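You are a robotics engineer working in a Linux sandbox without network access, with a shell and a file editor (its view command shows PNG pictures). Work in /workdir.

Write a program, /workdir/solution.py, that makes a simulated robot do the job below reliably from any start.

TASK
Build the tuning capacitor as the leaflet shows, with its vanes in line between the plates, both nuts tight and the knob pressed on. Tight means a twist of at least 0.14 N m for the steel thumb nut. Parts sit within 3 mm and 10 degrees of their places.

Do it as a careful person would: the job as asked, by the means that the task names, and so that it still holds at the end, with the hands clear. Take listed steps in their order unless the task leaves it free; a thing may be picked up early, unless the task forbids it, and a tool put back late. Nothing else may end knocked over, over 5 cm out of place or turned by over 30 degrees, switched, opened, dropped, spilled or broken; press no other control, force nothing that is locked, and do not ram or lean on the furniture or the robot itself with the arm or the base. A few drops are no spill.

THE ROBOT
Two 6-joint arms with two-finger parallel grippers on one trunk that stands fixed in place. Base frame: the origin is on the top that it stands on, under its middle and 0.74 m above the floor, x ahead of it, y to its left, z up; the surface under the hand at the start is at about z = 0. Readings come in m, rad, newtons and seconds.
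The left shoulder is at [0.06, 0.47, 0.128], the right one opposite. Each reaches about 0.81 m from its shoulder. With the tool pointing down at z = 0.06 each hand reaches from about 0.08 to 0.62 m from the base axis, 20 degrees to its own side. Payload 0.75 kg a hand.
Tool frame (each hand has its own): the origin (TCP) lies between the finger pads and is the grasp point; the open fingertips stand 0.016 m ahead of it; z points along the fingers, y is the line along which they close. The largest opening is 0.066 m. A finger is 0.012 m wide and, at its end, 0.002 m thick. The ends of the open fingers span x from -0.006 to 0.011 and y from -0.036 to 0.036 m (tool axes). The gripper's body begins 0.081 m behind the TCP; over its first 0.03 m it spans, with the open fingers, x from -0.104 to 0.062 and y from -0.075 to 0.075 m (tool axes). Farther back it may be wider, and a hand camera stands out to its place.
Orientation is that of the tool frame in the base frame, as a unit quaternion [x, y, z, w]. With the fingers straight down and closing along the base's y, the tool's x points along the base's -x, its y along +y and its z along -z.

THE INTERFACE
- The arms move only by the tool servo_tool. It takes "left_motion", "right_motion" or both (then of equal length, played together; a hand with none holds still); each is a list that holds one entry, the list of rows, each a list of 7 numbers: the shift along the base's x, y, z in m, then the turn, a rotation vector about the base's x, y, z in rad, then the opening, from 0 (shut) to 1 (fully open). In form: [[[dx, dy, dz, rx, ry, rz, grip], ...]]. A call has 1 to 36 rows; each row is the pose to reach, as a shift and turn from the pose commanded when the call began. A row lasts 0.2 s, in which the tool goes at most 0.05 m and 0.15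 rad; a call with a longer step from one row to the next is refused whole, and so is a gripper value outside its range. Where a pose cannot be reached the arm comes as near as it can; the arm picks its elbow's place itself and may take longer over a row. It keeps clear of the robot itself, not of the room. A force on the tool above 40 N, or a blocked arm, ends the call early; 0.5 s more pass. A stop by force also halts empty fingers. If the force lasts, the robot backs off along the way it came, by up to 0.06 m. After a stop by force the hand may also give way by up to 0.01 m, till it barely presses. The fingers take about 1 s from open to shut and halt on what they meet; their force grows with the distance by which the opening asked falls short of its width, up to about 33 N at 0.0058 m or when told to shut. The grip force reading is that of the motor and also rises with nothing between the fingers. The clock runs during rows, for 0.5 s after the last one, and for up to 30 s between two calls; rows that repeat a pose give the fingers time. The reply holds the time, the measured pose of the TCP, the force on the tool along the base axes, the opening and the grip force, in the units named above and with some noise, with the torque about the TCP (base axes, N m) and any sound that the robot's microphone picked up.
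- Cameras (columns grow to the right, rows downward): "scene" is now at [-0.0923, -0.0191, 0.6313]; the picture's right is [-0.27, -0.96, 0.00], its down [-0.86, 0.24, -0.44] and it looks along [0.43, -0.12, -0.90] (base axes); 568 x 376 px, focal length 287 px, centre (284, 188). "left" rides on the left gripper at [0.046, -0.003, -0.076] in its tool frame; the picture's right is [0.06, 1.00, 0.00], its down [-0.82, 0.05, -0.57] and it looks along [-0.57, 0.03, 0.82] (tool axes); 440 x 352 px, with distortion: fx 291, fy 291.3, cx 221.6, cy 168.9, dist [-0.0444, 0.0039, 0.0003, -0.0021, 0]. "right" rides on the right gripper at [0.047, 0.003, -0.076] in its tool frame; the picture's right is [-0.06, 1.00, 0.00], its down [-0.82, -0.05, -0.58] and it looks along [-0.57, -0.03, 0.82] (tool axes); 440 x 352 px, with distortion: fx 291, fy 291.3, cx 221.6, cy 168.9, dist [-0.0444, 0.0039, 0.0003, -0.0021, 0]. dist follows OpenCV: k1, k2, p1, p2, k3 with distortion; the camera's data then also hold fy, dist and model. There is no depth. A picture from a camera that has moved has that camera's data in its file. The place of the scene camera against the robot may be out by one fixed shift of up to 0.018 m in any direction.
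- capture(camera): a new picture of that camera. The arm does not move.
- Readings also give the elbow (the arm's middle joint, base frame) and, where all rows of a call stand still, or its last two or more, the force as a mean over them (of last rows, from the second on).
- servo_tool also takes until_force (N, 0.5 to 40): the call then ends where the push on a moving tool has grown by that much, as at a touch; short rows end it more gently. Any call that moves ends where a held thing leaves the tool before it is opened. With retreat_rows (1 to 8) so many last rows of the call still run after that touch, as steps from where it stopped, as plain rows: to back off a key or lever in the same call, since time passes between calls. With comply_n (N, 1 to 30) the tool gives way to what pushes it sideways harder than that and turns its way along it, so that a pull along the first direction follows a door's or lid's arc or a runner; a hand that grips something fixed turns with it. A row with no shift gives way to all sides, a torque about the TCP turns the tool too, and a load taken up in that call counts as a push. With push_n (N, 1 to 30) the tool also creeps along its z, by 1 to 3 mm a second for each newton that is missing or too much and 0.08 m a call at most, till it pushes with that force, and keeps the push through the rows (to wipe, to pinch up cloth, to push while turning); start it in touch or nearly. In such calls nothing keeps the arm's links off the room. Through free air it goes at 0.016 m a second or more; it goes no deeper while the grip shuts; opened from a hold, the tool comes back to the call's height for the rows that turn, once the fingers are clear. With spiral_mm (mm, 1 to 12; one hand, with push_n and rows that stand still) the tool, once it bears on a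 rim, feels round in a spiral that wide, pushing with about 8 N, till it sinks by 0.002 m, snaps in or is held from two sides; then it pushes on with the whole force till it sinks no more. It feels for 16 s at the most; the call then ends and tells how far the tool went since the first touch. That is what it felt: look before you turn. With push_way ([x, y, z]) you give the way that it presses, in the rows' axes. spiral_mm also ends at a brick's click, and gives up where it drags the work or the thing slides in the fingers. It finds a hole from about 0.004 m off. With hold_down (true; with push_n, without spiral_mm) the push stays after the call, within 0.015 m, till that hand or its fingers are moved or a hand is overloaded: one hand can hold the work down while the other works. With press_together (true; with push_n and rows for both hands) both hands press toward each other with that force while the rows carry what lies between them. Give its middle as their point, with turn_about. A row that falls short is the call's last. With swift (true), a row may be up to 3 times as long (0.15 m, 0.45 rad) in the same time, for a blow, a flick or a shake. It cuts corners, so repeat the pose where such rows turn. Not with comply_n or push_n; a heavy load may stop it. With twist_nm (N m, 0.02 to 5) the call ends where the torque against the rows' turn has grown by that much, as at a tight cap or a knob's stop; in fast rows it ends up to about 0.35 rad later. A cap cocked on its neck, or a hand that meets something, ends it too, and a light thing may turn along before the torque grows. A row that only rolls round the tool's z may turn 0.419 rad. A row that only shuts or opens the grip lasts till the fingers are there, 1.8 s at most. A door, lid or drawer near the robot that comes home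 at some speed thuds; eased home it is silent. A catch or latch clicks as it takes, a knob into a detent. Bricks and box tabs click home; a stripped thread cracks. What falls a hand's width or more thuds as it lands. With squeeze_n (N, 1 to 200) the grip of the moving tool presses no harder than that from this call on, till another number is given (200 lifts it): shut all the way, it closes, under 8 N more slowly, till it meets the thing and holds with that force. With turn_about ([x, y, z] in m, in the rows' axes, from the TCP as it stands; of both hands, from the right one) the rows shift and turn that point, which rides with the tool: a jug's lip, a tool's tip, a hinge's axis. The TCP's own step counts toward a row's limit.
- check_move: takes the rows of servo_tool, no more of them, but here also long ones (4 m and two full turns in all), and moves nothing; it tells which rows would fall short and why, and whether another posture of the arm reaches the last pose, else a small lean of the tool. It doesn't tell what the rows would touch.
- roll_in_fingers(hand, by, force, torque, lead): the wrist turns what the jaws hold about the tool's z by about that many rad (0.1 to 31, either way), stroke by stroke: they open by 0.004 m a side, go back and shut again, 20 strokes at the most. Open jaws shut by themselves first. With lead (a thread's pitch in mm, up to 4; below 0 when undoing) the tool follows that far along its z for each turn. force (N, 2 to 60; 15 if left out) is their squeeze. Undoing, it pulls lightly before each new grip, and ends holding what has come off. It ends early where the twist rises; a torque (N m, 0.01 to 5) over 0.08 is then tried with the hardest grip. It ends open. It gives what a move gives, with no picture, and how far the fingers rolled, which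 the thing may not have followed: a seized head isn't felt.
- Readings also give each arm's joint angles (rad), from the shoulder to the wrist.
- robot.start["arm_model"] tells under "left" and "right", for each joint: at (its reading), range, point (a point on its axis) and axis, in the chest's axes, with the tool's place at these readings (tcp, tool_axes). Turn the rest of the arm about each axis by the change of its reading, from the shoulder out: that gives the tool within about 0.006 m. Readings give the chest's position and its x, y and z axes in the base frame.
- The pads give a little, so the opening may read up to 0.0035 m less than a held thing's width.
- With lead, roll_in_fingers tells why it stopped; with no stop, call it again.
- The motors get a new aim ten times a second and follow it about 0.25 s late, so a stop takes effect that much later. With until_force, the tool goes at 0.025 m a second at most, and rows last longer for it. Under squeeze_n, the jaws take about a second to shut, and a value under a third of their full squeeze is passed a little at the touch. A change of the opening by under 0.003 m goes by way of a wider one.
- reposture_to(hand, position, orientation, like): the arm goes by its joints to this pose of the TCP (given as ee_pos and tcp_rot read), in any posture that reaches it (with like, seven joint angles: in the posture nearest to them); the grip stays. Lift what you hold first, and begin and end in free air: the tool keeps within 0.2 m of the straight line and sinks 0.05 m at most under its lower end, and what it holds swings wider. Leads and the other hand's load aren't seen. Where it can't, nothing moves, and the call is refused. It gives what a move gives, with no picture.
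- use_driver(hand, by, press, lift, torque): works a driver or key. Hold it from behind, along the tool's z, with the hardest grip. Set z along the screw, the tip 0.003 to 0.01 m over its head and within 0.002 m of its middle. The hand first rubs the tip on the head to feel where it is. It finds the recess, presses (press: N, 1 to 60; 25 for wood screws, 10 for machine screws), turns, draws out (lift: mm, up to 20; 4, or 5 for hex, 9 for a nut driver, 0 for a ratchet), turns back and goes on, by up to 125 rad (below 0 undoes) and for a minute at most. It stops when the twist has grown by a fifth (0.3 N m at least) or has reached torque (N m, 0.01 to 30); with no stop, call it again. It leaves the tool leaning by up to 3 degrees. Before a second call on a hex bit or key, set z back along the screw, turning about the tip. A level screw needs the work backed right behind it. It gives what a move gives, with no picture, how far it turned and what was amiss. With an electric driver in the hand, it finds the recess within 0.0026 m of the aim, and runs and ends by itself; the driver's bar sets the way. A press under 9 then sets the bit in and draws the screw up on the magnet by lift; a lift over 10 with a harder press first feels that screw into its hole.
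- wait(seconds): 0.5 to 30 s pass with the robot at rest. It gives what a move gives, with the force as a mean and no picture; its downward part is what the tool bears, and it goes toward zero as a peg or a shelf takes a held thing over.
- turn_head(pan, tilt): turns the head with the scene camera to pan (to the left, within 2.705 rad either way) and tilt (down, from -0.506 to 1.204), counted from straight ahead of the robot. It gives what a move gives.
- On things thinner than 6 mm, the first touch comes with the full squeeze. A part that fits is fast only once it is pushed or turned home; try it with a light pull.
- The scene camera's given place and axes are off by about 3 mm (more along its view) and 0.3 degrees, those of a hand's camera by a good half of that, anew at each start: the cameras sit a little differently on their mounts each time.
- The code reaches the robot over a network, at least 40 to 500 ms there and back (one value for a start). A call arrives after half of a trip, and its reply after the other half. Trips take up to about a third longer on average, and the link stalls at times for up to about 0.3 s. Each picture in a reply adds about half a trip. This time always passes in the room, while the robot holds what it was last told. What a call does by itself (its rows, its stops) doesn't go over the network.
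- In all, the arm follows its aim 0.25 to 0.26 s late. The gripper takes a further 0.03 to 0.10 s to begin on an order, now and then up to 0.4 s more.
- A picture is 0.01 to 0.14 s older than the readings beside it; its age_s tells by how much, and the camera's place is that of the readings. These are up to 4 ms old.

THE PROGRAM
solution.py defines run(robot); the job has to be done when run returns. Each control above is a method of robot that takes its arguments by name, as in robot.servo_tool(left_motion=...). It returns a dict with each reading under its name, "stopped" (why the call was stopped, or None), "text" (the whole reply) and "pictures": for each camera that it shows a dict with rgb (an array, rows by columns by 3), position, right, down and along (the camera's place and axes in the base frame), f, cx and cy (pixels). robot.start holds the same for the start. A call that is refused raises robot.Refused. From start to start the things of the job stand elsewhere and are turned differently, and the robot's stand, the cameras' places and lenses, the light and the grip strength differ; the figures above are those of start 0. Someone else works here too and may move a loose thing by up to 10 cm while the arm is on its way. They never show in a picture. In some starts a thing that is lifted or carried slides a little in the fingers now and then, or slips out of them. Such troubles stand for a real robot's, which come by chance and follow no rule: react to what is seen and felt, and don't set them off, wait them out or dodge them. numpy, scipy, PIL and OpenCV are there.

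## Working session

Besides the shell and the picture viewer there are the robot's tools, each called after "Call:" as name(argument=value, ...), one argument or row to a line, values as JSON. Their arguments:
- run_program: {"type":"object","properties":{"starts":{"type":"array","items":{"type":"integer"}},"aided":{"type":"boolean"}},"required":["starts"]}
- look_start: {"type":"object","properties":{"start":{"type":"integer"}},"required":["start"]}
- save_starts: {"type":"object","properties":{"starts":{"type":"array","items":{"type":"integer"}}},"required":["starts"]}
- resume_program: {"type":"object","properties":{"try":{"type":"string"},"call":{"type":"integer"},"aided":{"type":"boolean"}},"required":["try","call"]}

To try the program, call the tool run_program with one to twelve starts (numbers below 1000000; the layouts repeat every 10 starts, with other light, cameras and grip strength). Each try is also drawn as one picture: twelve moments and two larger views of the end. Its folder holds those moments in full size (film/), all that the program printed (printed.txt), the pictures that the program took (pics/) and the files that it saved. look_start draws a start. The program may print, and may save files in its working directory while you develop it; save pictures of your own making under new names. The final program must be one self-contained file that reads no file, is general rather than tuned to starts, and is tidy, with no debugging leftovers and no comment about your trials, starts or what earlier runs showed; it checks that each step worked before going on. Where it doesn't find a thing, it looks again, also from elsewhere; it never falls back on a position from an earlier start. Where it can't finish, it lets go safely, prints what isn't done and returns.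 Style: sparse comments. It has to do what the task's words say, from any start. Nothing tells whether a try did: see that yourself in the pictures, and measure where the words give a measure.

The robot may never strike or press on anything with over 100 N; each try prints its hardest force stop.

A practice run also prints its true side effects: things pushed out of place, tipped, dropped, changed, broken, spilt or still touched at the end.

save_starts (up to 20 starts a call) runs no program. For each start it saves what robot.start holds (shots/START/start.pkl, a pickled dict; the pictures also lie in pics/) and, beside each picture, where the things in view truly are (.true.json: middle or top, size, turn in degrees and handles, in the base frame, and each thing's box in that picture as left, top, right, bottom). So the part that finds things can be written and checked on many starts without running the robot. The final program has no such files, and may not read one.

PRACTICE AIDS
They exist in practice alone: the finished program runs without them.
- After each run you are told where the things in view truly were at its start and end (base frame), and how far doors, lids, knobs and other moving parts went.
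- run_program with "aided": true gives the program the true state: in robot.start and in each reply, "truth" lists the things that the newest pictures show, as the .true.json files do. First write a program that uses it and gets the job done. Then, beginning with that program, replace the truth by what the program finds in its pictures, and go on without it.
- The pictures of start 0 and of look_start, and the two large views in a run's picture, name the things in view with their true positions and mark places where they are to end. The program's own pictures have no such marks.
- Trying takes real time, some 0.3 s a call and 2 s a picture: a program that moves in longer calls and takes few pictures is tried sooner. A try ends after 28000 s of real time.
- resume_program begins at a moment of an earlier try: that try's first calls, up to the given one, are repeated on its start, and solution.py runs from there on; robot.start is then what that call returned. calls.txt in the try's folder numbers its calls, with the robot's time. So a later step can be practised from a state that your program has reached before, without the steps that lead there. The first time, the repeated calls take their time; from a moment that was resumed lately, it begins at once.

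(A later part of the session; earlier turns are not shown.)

View /tmp/m.png

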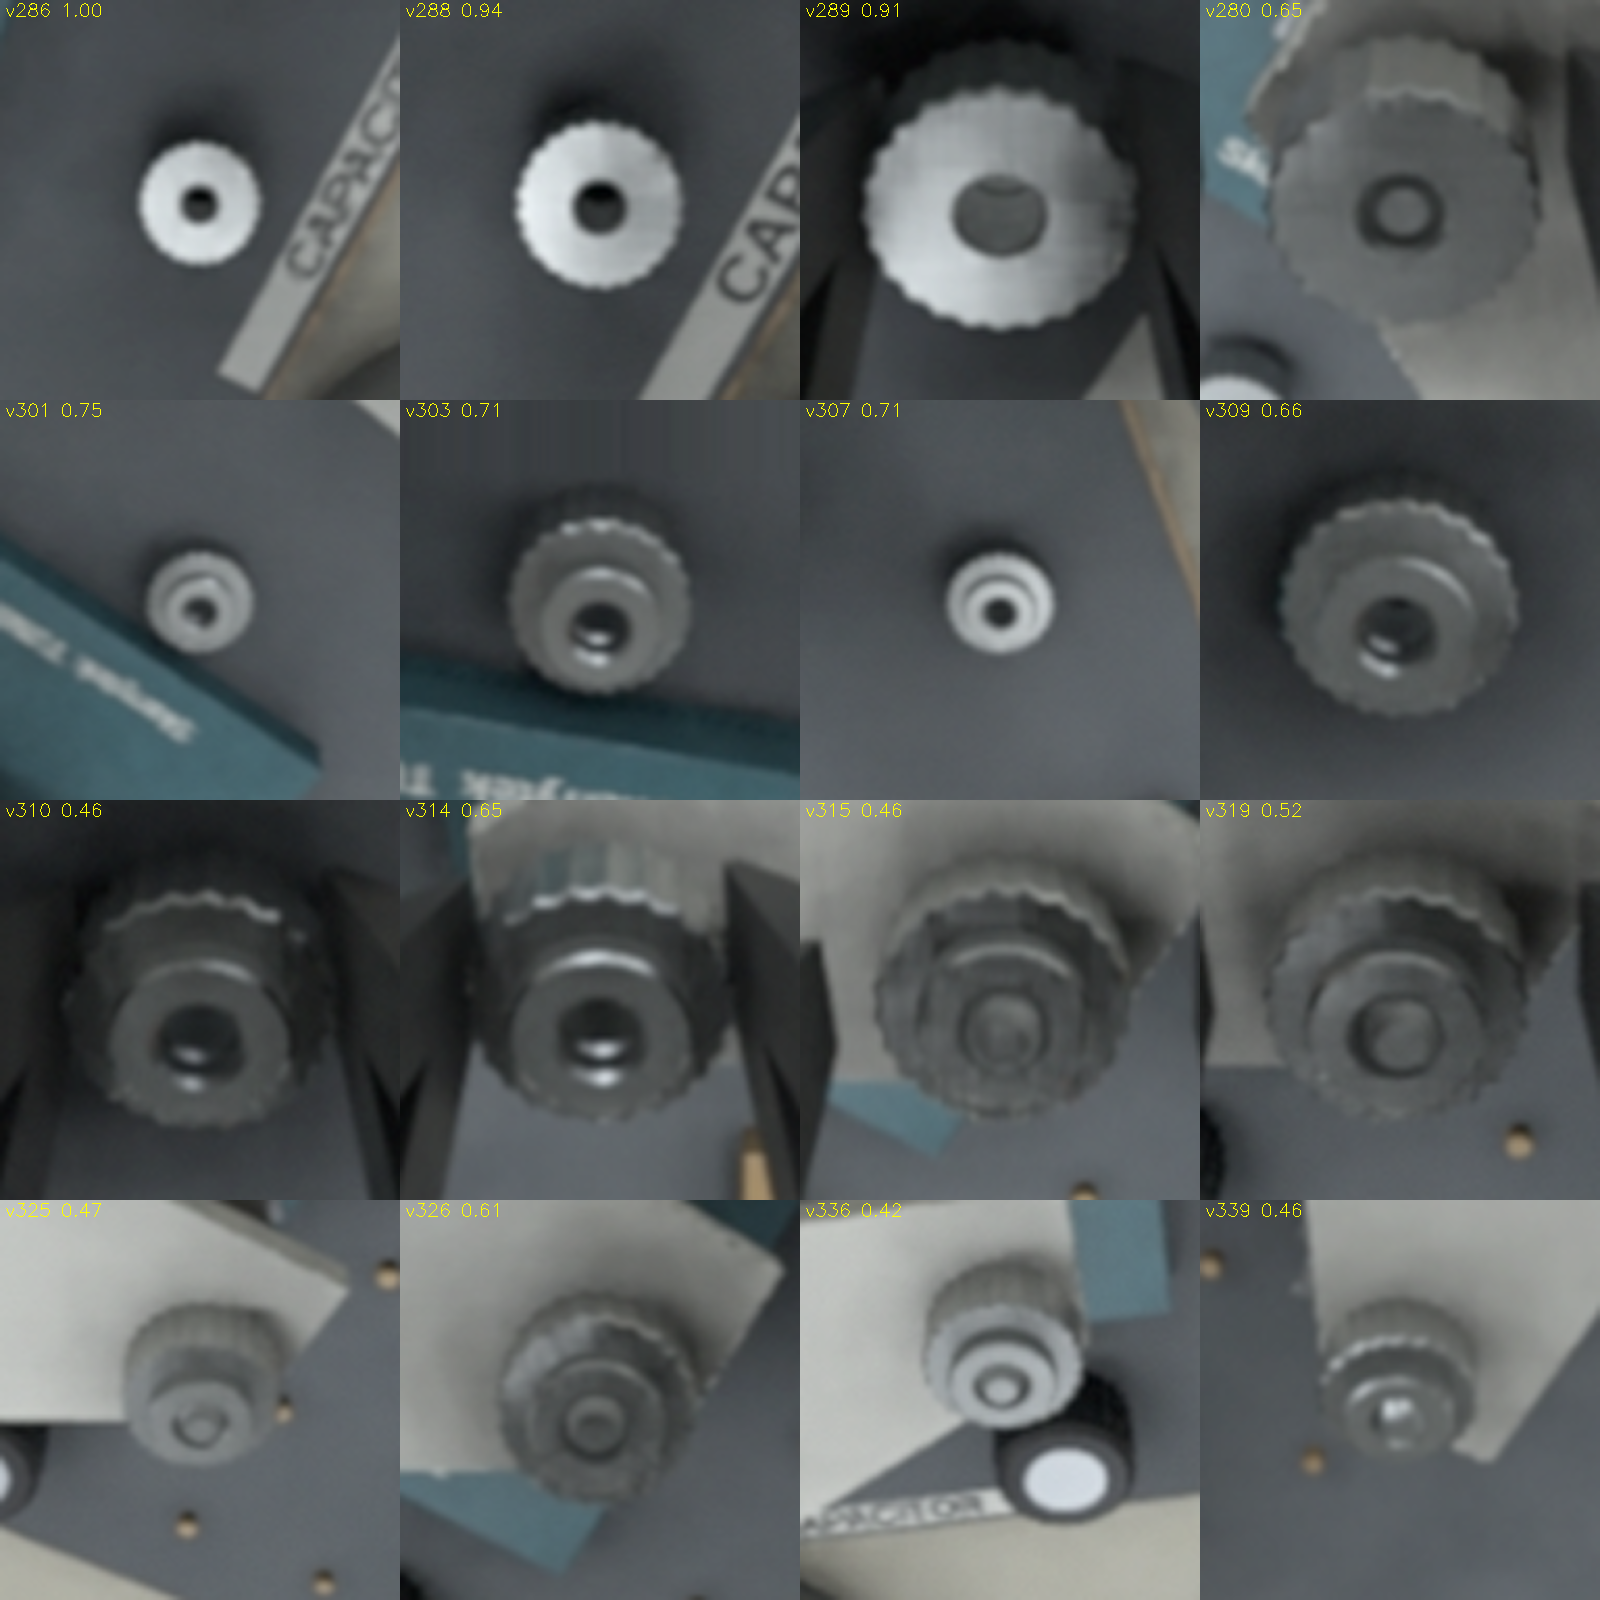

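```bash
cd /workdir; ls; wc -l src/*
```

```text
dev
pics
runs
shots
solution.py
src
start0
  103 src/10_math.py
  344 src/20_vision.py
  319 src/30_arm.py
  185 src/40_parts.py
  451 src/50_world.py
  329 src/60_skills.py
  286 src/70_build.py
 2017 total
```

```bash
cd /workdir; cat src/10_math* src/20_vision*
```

```text
"""Builds the tuning capacitor: shaft, plates, vanes, sleeves, end plate, nuts and knob."""
from functools import lru_cache
from itertools import islice

import cv2
import numpy as np
from scipy.optimize import differential_evolution
from scipy.spatial import ConvexHull
from scipy.spatial.transform import Rotation

MM = 1e-3
DEG = np.pi / 180


class Trouble(Exception):
    """A step went wrong and may be tried again."""


class Stuck(Exception):
    """The job cannot go on."""


def unit(v):
    return v / np.maximum(np.linalg.norm(v, axis=-1, keepdims=True), 1e-12)


def wrap(angle, period=2 * np.pi):
    return (angle + period / 2) % period - period / 2


def turn(vector):
    return cv2.Rodrigues(np.array(vector, float))[0]


def pose(R=np.eye(3), t=(0, 0, 0)):
    T = np.eye(4)
    T[:3, :3], T[:3, 3] = R, t
    return T


def shift(x=0.0, y=0.0, z=0.0):
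    return pose(t=(x, y, z))


def spin(yaw):
    return pose(turn([0, 0, yaw]))


def pitch(angle):
    return pose(turn([0, angle, 0]))


def inv(T):
    return pose(T[:3, :3].T, -T[:3, :3].T @ T[:3, 3])


def act(T, points):
    return np.asarray(points) @ T[:3, :3].T + T[:3, 3]


def exp6(x):
    return pose(turn(x[3:]), x[:3])


def log6(T):
    return np.r_[T[:3, 3], Rotation.from_matrix(T[:3, :3]).as_rotvec()]


def gap(A, B):
    """Shift and turn, in the base's axes, that lead from pose A to pose B."""
    return np.r_[B[:3, 3] - A[:3, 3], Rotation.from_matrix(B[:3, :3] @ A[:3, :3].T).as_rotvec()]


def yaw_of(T):
    return np.arctan2(T[1, 0], T[0, 0])


def tilt_of(T):
    return np.arccos(np.clip(T[2, 2], -1, 1))


def spread(xy, z, tilt, yaw):
    """Covariance of a pose in its own axes, from deviations in mm and degrees."""
    xy, tilt = np.broadcast_to(xy, 2), np.broadcast_to(tilt, 2)
    return np.diag(np.r_[xy * MM, z * MM, tilt * DEG, yaw * DEG] ** 2)


def adjoint(T):
    """Takes a small motion from a frame's own axes into those in which the frame has this pose."""
    R = T[:3, :3]
    return np.block([[R, np.cross(T[:3, 3], R.T).T], [np.zeros((3, 3)), R]])


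def apart(A, B):
    return np.linalg.norm(A[:2, 3] - B[:2, 3])


DOWN = pitch(np.pi)


def pointing_down(x, y, z, yaw=0.0, lean=0.0):
    """A tool pose whose camera looks along the yaw."""
    return shift(x, y, z) @ spin(yaw) @ pitch(-lean) @ DOWN


# ---------------------------------------------------------------- pictures and edge models

GREY = np.float32([0.33, 0.34, 0.33])


def contrast(D):
    grey = D @ GREY
    return np.sqrt(grey ** 2 + 3 * ((D - grey[..., None]) ** 2).sum(-1))


class View:
    """A picture with its lens, its camera's pose and a mask of what the robot does not hide."""

    def __init__(self, picture):
        self.rgb = np.ascontiguousarray(picture['rgb'])
        self.img = cv2.GaussianBlur(self.rgb.astype(np.float32), (0, 0), 0.6)
        self.h, self.w = self.rgb.shape[:2]
        self.f = np.array([picture['f'], picture.get('fy', picture['f'])])
        self.c = np.array([picture['cx'], picture['cy']]) - 0.5
        self.dist = np.array(picture.get('dist', np.zeros(5)), float)
        axes = np.c_[picture['right'], picture['down'], picture['along']]
        self.T = pose(Rotation.from_matrix(axes).as_matrix(), picture['position'])
        self.free = np.ones((self.h, self.w), np.uint8)
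        self.balance = np.ones(3, np.float32)
        self.maps = None

    def px(self, P):
        z = np.maximum(P[..., 2], 1e-3)
        x, y = np.clip(P[..., 0] / z, -2, 2), np.clip(P[..., 1] / z, -2, 2)
        k1, k2, p1, p2, k3 = self.dist
        r = x * x + y * y
        bent = [x * k + 2 * p1 * x * y + p2 * (r + 2 * x * x), y * k + p1 * (r + 2 * y * y) + 2 * p2 * x * y]
        return np.stack(bent, -1) * self.f + self.c

    def rays(self, uv):
        K = np.array([[self.f[0], 0, self.c[0]], [0, self.f[1], self.c[1]], [0, 0, 1]])
        n = cv2.undistortPoints(np.array(uv, float).reshape(-1, 1, 2), K, self.dist)[:, 0]
        return np.c_[n, np.ones(len(n))]

    def project(self, points):
        return self.px(act(inv(self.T), points))

    def on_level(self, uv, z):
        d = self.rays(uv) @ self.T[:3, :3].T
        return self.T[:3, 3] + d * ((z - self.T[2, 3]) / np.minimum(d[:, 2:], -1e-3))

    def sample(self, uv):
        uv = uv.astype(np.float32)
        return cv2.remap(self.img, uv[..., 0], uv[..., 1], cv2.INTER_CUBIC, borderMode=cv2.BORDER_REPLICATE)

    def sees(self, uv):
        u, v = np.rint(uv[..., 0]).astype(int), np.rint(uv[..., 1]).astype(int)
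        inside = (u > 1) & (u < self.w - 2) & (v > 1) & (v < self.h - 2)
        return inside & (self.free[v.clip(0, self.h - 1), u.clip(0, self.w - 1)] > 0)

    def hide(self, points, margin):
        """Masks the hull of these points (camera axes)."""
        hull = cv2.convexHull(np.rint(self.px(points)).astype(np.int32))
        cv2.fillConvexPoly(self.free, hull, 0)
        cv2.polylines(self.free, [hull], True, 0, 2 * margin + 1)
        self.maps = None

    def hide_solids(self, solids, margin):
        for solid, T in solids:
            corners = act(inv(self.T) @ T, solid.corners())
            if corners[:, 2].min() > 0.01:
                self.hide(corners, margin)

    def edge_maps(self):
        if self.maps is None:
            gx, gy = (cv2.Sobel(self.img, cv2.CV_32F, *k, scale=0.125) for k in ((1, 0), (0, 1)))
            slope = [contrast(gx * np.float32(np.cos(a)) + gy * np.float32(np.sin(a)))
                     for a in np.arange(8) * np.pi / 8]
            self.maps = []
            for k in range(8):
                m = (slope[k] - slope[k - 4]).clip(0)
                m = np.where(self.free > 0, m / (m + 5), 0.2).astype(np.float32)
                self.maps.append(np.pad(cv2.GaussianBlur(m, (0, 0), 1.0), 80, constant_values=0.2))
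        return self.maps


def ring(x, y, r, n):
    a = (np.arange(n) + 0.5) * 2 * np.pi / n
    return np.c_[x + r * np.cos(a), y + r * np.sin(a)]


def box(a, b, x=0.0, y=0.0):
    return [(x - a, y - b), (x + a, y - b), (x + a, y + b), (x - a, y + b)]


class Solid:
    """An upright convex prism (outline, anticlockwise) or cylinder (x, y, r), sizes in mm.

    use names the edges to look for: far top rim, crease of the top, base, sides, holes.
    """

    def __init__(self, shape, z0, z1, holes=(), use='tcbsh', step=2.5):
        self.shape = np.array(shape, float) * MM
        self.z0, self.z1, self.use, self.step = z0 * MM, z1 * MM, use, step * MM
        self.round = self.shape.ndim == 1
        self.poly = ring(*self.shape, 16) if self.round else self.shape
        self.out = unit((np.roll(self.poly, -1, 0) - self.poly)[:, ::-1] * [1, -1])
        self.rim = self.trace(self.shape)
        self.holes = [self.trace(np.array(h, float) * MM) for h in holes]
        self.normals = np.vstack([np.c_[self.out, np.zeros(len(self.out))], [0, 0, 1], [0, 0, -1]])
        self.offsets = np.r_[(self.out * self.poly).sum(1), self.z1, -self.z0]
        rim = self.rim[0][::2] if self.round else np.vstack([self.rim[0], self.poly])
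        levels = np.linspace(self.z1, self.z0, int((self.z1 - self.z0) / 0.008) + 1)
        self.cloud = np.vstack([np.c_[rim, np.full(len(rim), z)] for z in levels])

    def trace(self, shape):
        if shape.ndim == 1:
            p = ring(*shape, int(max(16, 2 * np.pi * shape[2] / self.step)))
            return p, unit(p - shape[:2])
        points, normals = [], []
        for a, b in zip(shape, np.roll(shape, -1, 0)):
            n = int(max(1, np.linalg.norm(b - a) / self.step + 0.37))
            points.append(a + (b - a) * ((np.arange(n) + 0.5) / n)[:, None])
            normals.append(np.tile(unit((b - a)[::-1] * [1, -1]), (n, 1)))
        return np.vstack(points), np.vstack(normals)

    def edges(self, eye):
        """Rows of point, tangent and whether that edge shows from the eye."""
        def level(p, n, z, on):
            return np.c_[p, np.full(len(p), z), -n[:, 1], n[:, 0], np.zeros(len(p)), on & np.ones(len(p), bool)]
        p, n = self.rim
        near = ((eye[:2] - p) * n).sum(1) > 0
        top, base = eye[2] > self.z1, eye[2] < self.z0
        rows = [level(p, n, self.z1, np.where(near, ('c' if top else 't') in self.use, top and 't' in self.use)),
                level(p, n, self.z0, (near | base) & ('b' in self.use))]
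        rows += [level(p, n, self.z1, top and 'h' in self.use) for p, n in self.holes]
        if self.round:
            d = eye[:2] - self.shape[:2]
            a = np.arctan2(d[1], d[0]) + np.array([-1, 1]) * np.arccos(min(1, self.shape[2] / np.linalg.norm(d)))
            sides, on = self.shape[:2] + self.shape[2] * np.c_[np.cos(a), np.sin(a)], np.ones(2, bool)
        else:
            facing = ((eye[:2] - self.poly) * self.out).sum(1) > 0
            sides, on = self.poly, facing != np.roll(facing, 1)
        k = int((self.z1 - self.z0) / self.step + 0.37)
        for z in self.z0 + (self.z1 - self.z0) * (np.arange(k) + 0.5) / max(k, 1):
            rows.append(np.c_[sides, np.tile([z, 0, 0, 1], (len(sides), 1)), on & ('s' in self.use)])
        return np.vstack(rows)

    def hides(self, P, eye, grow):
        a, b = P @ self.normals.T - self.offsets - grow, (eye - P) @ self.normals.T
        t = -a / np.where(np.abs(b) < 1e-12, 1e-12, b)
        return np.where(b < 0, t, 0).max(1).clip(0.005) < np.where(b >= 0, t, 1).min(1)

    def corners(self):
        return np.vstack([np.c_[self.poly, np.full(len(self.poly), z)] for z in (self.z0, self.z1)])


class Model:
    """Solids, each with its pose in the model's frame; blockers only hide edges."""

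    def __init__(self, solids, blockers=()):
        self.solids = [s if isinstance(s, tuple) else (s, np.eye(4)) for s in solids]
        self.blockers = list(blockers)

    def at(self, T):
        return [(s, T @ own) for s, own in self.solids]

    def behind(self, blockers, T=np.eye(4)):
        """The model with further blockers, given in a frame in which it has this pose."""
        return Model(self.solids, self.blockers + [(s, inv(T) @ own) for s, own in blockers])

    def edges(self, eye):
        rows, owner = [], []
        for i, (s, T) in enumerate(self.solids):
            e = s.edges(act(inv(T), eye))
            rows.append(np.c_[act(T, e[:, :3]), e[:, 3:6] @ T[:3, :3].T, e[:, 6]])
            owner += [i] * len(e)
        E, owner = np.vstack(rows), np.array(owner)
        for i, (s, T) in enumerate(self.solids + self.blockers):
            test = np.flatnonzero((E[:, 6] > 0) & (owner != i))
            back = inv(T)
            grow = 0.25 * MM if i < len(self.solids) else 1.2 * MM
            E[test[s.hides(act(back, E[test, :3]), act(back, eye), grow)], 6] = 0
        return E

    def corners(self):
        return np.vstack([act(T, s.corners()) for s, T in self.solids])


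def shown_edges(model, T):
    E = model.edges(inv(T)[:3, 3])
    return E[E[:, 6] > 0]


def across(view, T, E):
    """Pixels of edge points and the unit normals there; T takes the model into the camera's axes."""
    P = act(T, E[:, :3])
    uv = view.px(P)
    along = unit(view.px(P + 1e-4 * E[:, 3:6] @ T[:3, :3].T) - uv)
    return uv, along[:, ::-1] * [1, -1], view.sees(uv) & (P[:, 2] > 0.02)


def find_edges(view, uv, normal, reach):
    steps = np.arange(-reach - 1.5, reach + 1.51, 0.5)
    line = uv[:, None] + steps[None, :, None] * normal[:, None]
    colours = sum(view.sample(line + k * normal[:, None, ::-1] * [1, -1]) for k in (-1, 0, 1)) / 3
    M, steps = contrast(colours[:, 2:] - colours[:, :-2]), steps[1:-1]
    peak = np.zeros_like(M, bool)
    peak[:, 1:-1] = (M[:, 1:-1] >= M[:, :-2]) & (M[:, 1:-1] > M[:, 2:])
    merit = np.where(peak, np.sqrt(M) * np.exp(-0.5 * (steps / reach) ** 2), 0)
    i, k = merit.argmax(1).clip(1, len(steps) - 2), np.arange(len(uv))
    a, b, c = M[k, i - 1], M[k, i], M[k, i + 1]
    found = uv + (steps[i] + (0.25 * (a - c) / np.minimum(a - 2 * b + c, -1e-6)).clip(-1, 1))[:, None] * normal
    return found, ((merit[k, i] > 0) & (b > 2.0) & view.sees(found)) * np.minimum(1, b / 8)


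class Fit:
    """Pose of a model in the camera's axes, its covariance, and how well the edges agree."""

    def __init__(self, T, cov, score=0.0, count=0, cost=0.0):
        self.T, self.cov, self.score, self.count, self.cost = T, cov, score, count, cost
        self.merit = score * count / (count + 10) - 0.002 * cost


def fit(view, model, prior, cov, start=None, reaches=(4, 3, 2, 1.5)):
    T = prior if start is None else start
    W = np.linalg.inv(cov)
    nudges = [exp6(d) for d in 1e-5 * np.eye(6)]
    for reach in reaches:
        E = shown_edges(model, T)
        uv, normal, seen = across(view, T, E)
        if seen.sum() < 6:
            return Fit(prior, cov)
        P, normal = E[seen, :3], normal[seen]
        found, weight = find_edges(view, uv[seen], normal, reach)
        J = np.stack([((view.px(act(T @ d, P)) - uv[seen]) * normal).sum(1) / 1e-5 for d in nudges], 1)
        for _ in range(3):
            miss = ((found - view.px(act(T, P))) * normal).sum(1)
            u = weight / (1 + (miss / max(0.35, reach / 4)) ** 2) / (0.3 + len(P) / 400)
            H = (J.T * u) @ J + W
            T = T @ exp6(np.linalg.solve(H, J.T @ (u * miss) - W @ log6(inv(prior) @ T)))
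    moved = log6(inv(prior) @ T)
    return Fit(T, np.linalg.inv(H), (weight * (np.abs(miss) < 0.8)).mean(), len(P), moved @ W @ moved)


def slide(view, model, T, reach):
    """The shift in the picture, within reach, that suits the model's edges best, and its merit."""
    E = shown_edges(model, T)
    uv, normal, seen = across(view, T, E)
    if seen.sum() < 6:
        return uv[:1].reshape(-1, 2).sum(0), np.zeros(2), 0.0
    bins = np.rint(np.arctan2(normal[:, 1], normal[:, 0]) * 8 / np.pi).astype(int) % 8
    maps, total = view.edge_maps(), np.zeros((2 * reach + 1,) * 2, np.float32)
    for (x, y), k in zip(np.rint(uv[seen]).astype(int) + 80, bins[seen]):
        total += maps[k][y - reach:y + reach + 1, x - reach:x + reach + 1]
    y, x = np.unravel_index(total.argmax(), total.shape)
    return np.median(uv[seen], 0), np.array([x - reach, y - reach]), total.max() / (seen.sum() + 5)


def search(view, model, prior, cov, reach, trials=(np.eye(4),), keep=2):
    """Fits a model that may lie some pixels off the prior, or turned as in one of the trials."""
    starts = []
    for trial in trials:
        T = prior @ trial
        middle, step, merit = slide(view, model, T, reach)
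        if merit > 0:
            P = act(T, shown_edges(model, T)[:, :3])
            anchor = act(inv(T), P[np.argmin(np.linalg.norm(view.px(P) - middle, axis=1))])
            here = view.px(act(T, anchor))
            J = np.stack([(view.px(act(T @ exp6(d), anchor)) - here) / 1e-5 for d in 1e-5 * np.eye(6)], 1)
            starts.append((merit, T @ exp6(cov @ J.T @ np.linalg.solve(J @ cov @ J.T + 0.1 * np.eye(2), step))))
    starts = [T for _, T in sorted(starts, key=lambda s: -s[0])[:keep]]
    fits = [fit(view, model, prior, cov, T, (5, 3, 2, 1.5, 1.5)) for T in starts + [prior]]
    return max(fits, key=lambda found: found.merit)


def scan(view, model, yaws, z, centre, size, step):
    """The best places for a model that rests at this height in a square: rows of merit, x, y and yaw."""
    half, rim = int(size / 2 / step) + 1, int(np.linalg.norm(model.corners()[:, :2], axis=1).max() / step) + 2
    axis = np.arange(-half - rim, half + rim + 1) * step
    grid = np.stack(np.meshgrid(axis + centre[0], axis + centre[1], [0.0], indexing='ij'), -1)[:, :, 0]
    maps, pixels, warped = view.edge_maps(), {}, {}
    best, best_yaw = np.zeros((2, 2 * half + 1, 2 * half + 1), np.float32)
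    for yaw in yaws:
        T = inv(view.T) @ shift(*centre, z) @ spin(yaw)
        E = shown_edges(model, T)
        E = E[::len(E) // 70 + 1]
        normal = across(view, T, E)[1]
        bins = np.rint(np.arctan2(normal[:, 1], normal[:, 0]) * 8 / np.pi).astype(int) % 8
        total = np.zeros_like(best)
        for (i, j, level), k in zip(np.rint(act(spin(yaw), E[:, :3]) / step).astype(int).tolist(), bins):
            if level not in pixels:
                pixels[level] = (view.project(grid + [0, 0, z + level * step]) + 80).astype(np.float32)
            if (level, k) not in warped:
                warped[level, k] = cv2.remap(maps[k], pixels[level], None, cv2.INTER_LINEAR, borderValue=0.2)
            total += warped[level, k][rim + i:rim + i + 2 * half + 1, rim + j:rim + j + 2 * half + 1]
        total /= len(E)
        best_yaw[total > best] = yaw
        best = np.maximum(best, total)
    i, j = np.nonzero(best >= cv2.dilate(best, np.ones((9, 9), np.uint8)))
    rows = np.c_[best[i, j], grid[i + rim, j + rim, :2], best_yaw[i, j]]
    return rows[np.argsort(-rows[:, 0])[:3]]


def has_tint(view, colours, tint):
    """Which of a picture's colours have this tint: bounds of the hue and the saturation, and the least value."""
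    hue, saturation, value = cv2.split(cv2.cvtColor(colours * view.balance / 255, cv2.COLOR_RGB2HSV))
    return (hue > tint[0]) & (hue < tint[1]) & (saturation > tint[2]) & (saturation < tint[3]) & (value > tint[4])


def blobs(view, tint, z, least, most):
    """Where patches of this tint lie, if they are at height z and their area in square mm suits."""
    mask = cv2.morphologyEx(view.free * has_tint(view, view.img, tint), cv2.MORPH_CLOSE, np.ones((3, 3), np.uint8))
    if least > 100:
        mask = cv2.morphologyEx(mask, cv2.MORPH_OPEN, np.ones((2, 2), np.uint8))
    count, _, stats, middles = cv2.connectedComponentsWithStats(mask)
    if count < 2:
        return np.zeros((0, 3))
    places = view.on_level(middles[1:], z)
    area = stats[1:, 4] * (act(inv(view.T), places)[:, 2] / view.f[0] / MM) ** 2
    return places[(area > least) & (area < most)]


class Fingers:
    """Three edges of each finger, in the tool's axes."""
    LINES = [((8.2, 1.96, 16), (18.92, 25.29, -37.48), 25, 0.08, 0.9),
             ((4.97, -0.35, 16), (-4.99, 0.17, 16), 8, 0.2, 0.85),
             ((-1.6, -0.16, 16), (-23.8, 6.07, -45), 30, 0.05, 0.9)]
    HULLS = [[(7.6, 0, 16.5), (8.2, 2, 16.2), (-3, 0, 16.8), (19, 25.3, -37.5), (20, 5, -41), (-26, 6.7, -51),
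              (-26, 60, -51), (10, 60, -45)],
             [(22, 6, -43), (22, 60, -43), (0, 7, -66), (0, 60, -66)]]

    def __init__(self, width):
        self.half = np.array([0, width / 2, 0])

    def edges(self, eye):
        rows = []
        for side in ([1, 1, 1], [1, -1, 1]):
            for a, b, n, t0, t1 in self.LINES:
                a, b = np.array(a) * MM, np.array(b) * MM
                P = (a + (b - a) * np.linspace(t0, t1, n)[:, None] + self.half) * side
                rows.append(np.c_[P, np.tile(unit((b - a) * side), (n, 1)), np.ones(n)])
        return np.vstack(rows)

    def hulls(self):
        return [(np.array(h) * MM + self.half) * side for side in ([1, 1, 1], [1, -1, 1]) for h in self.HULLS]
```

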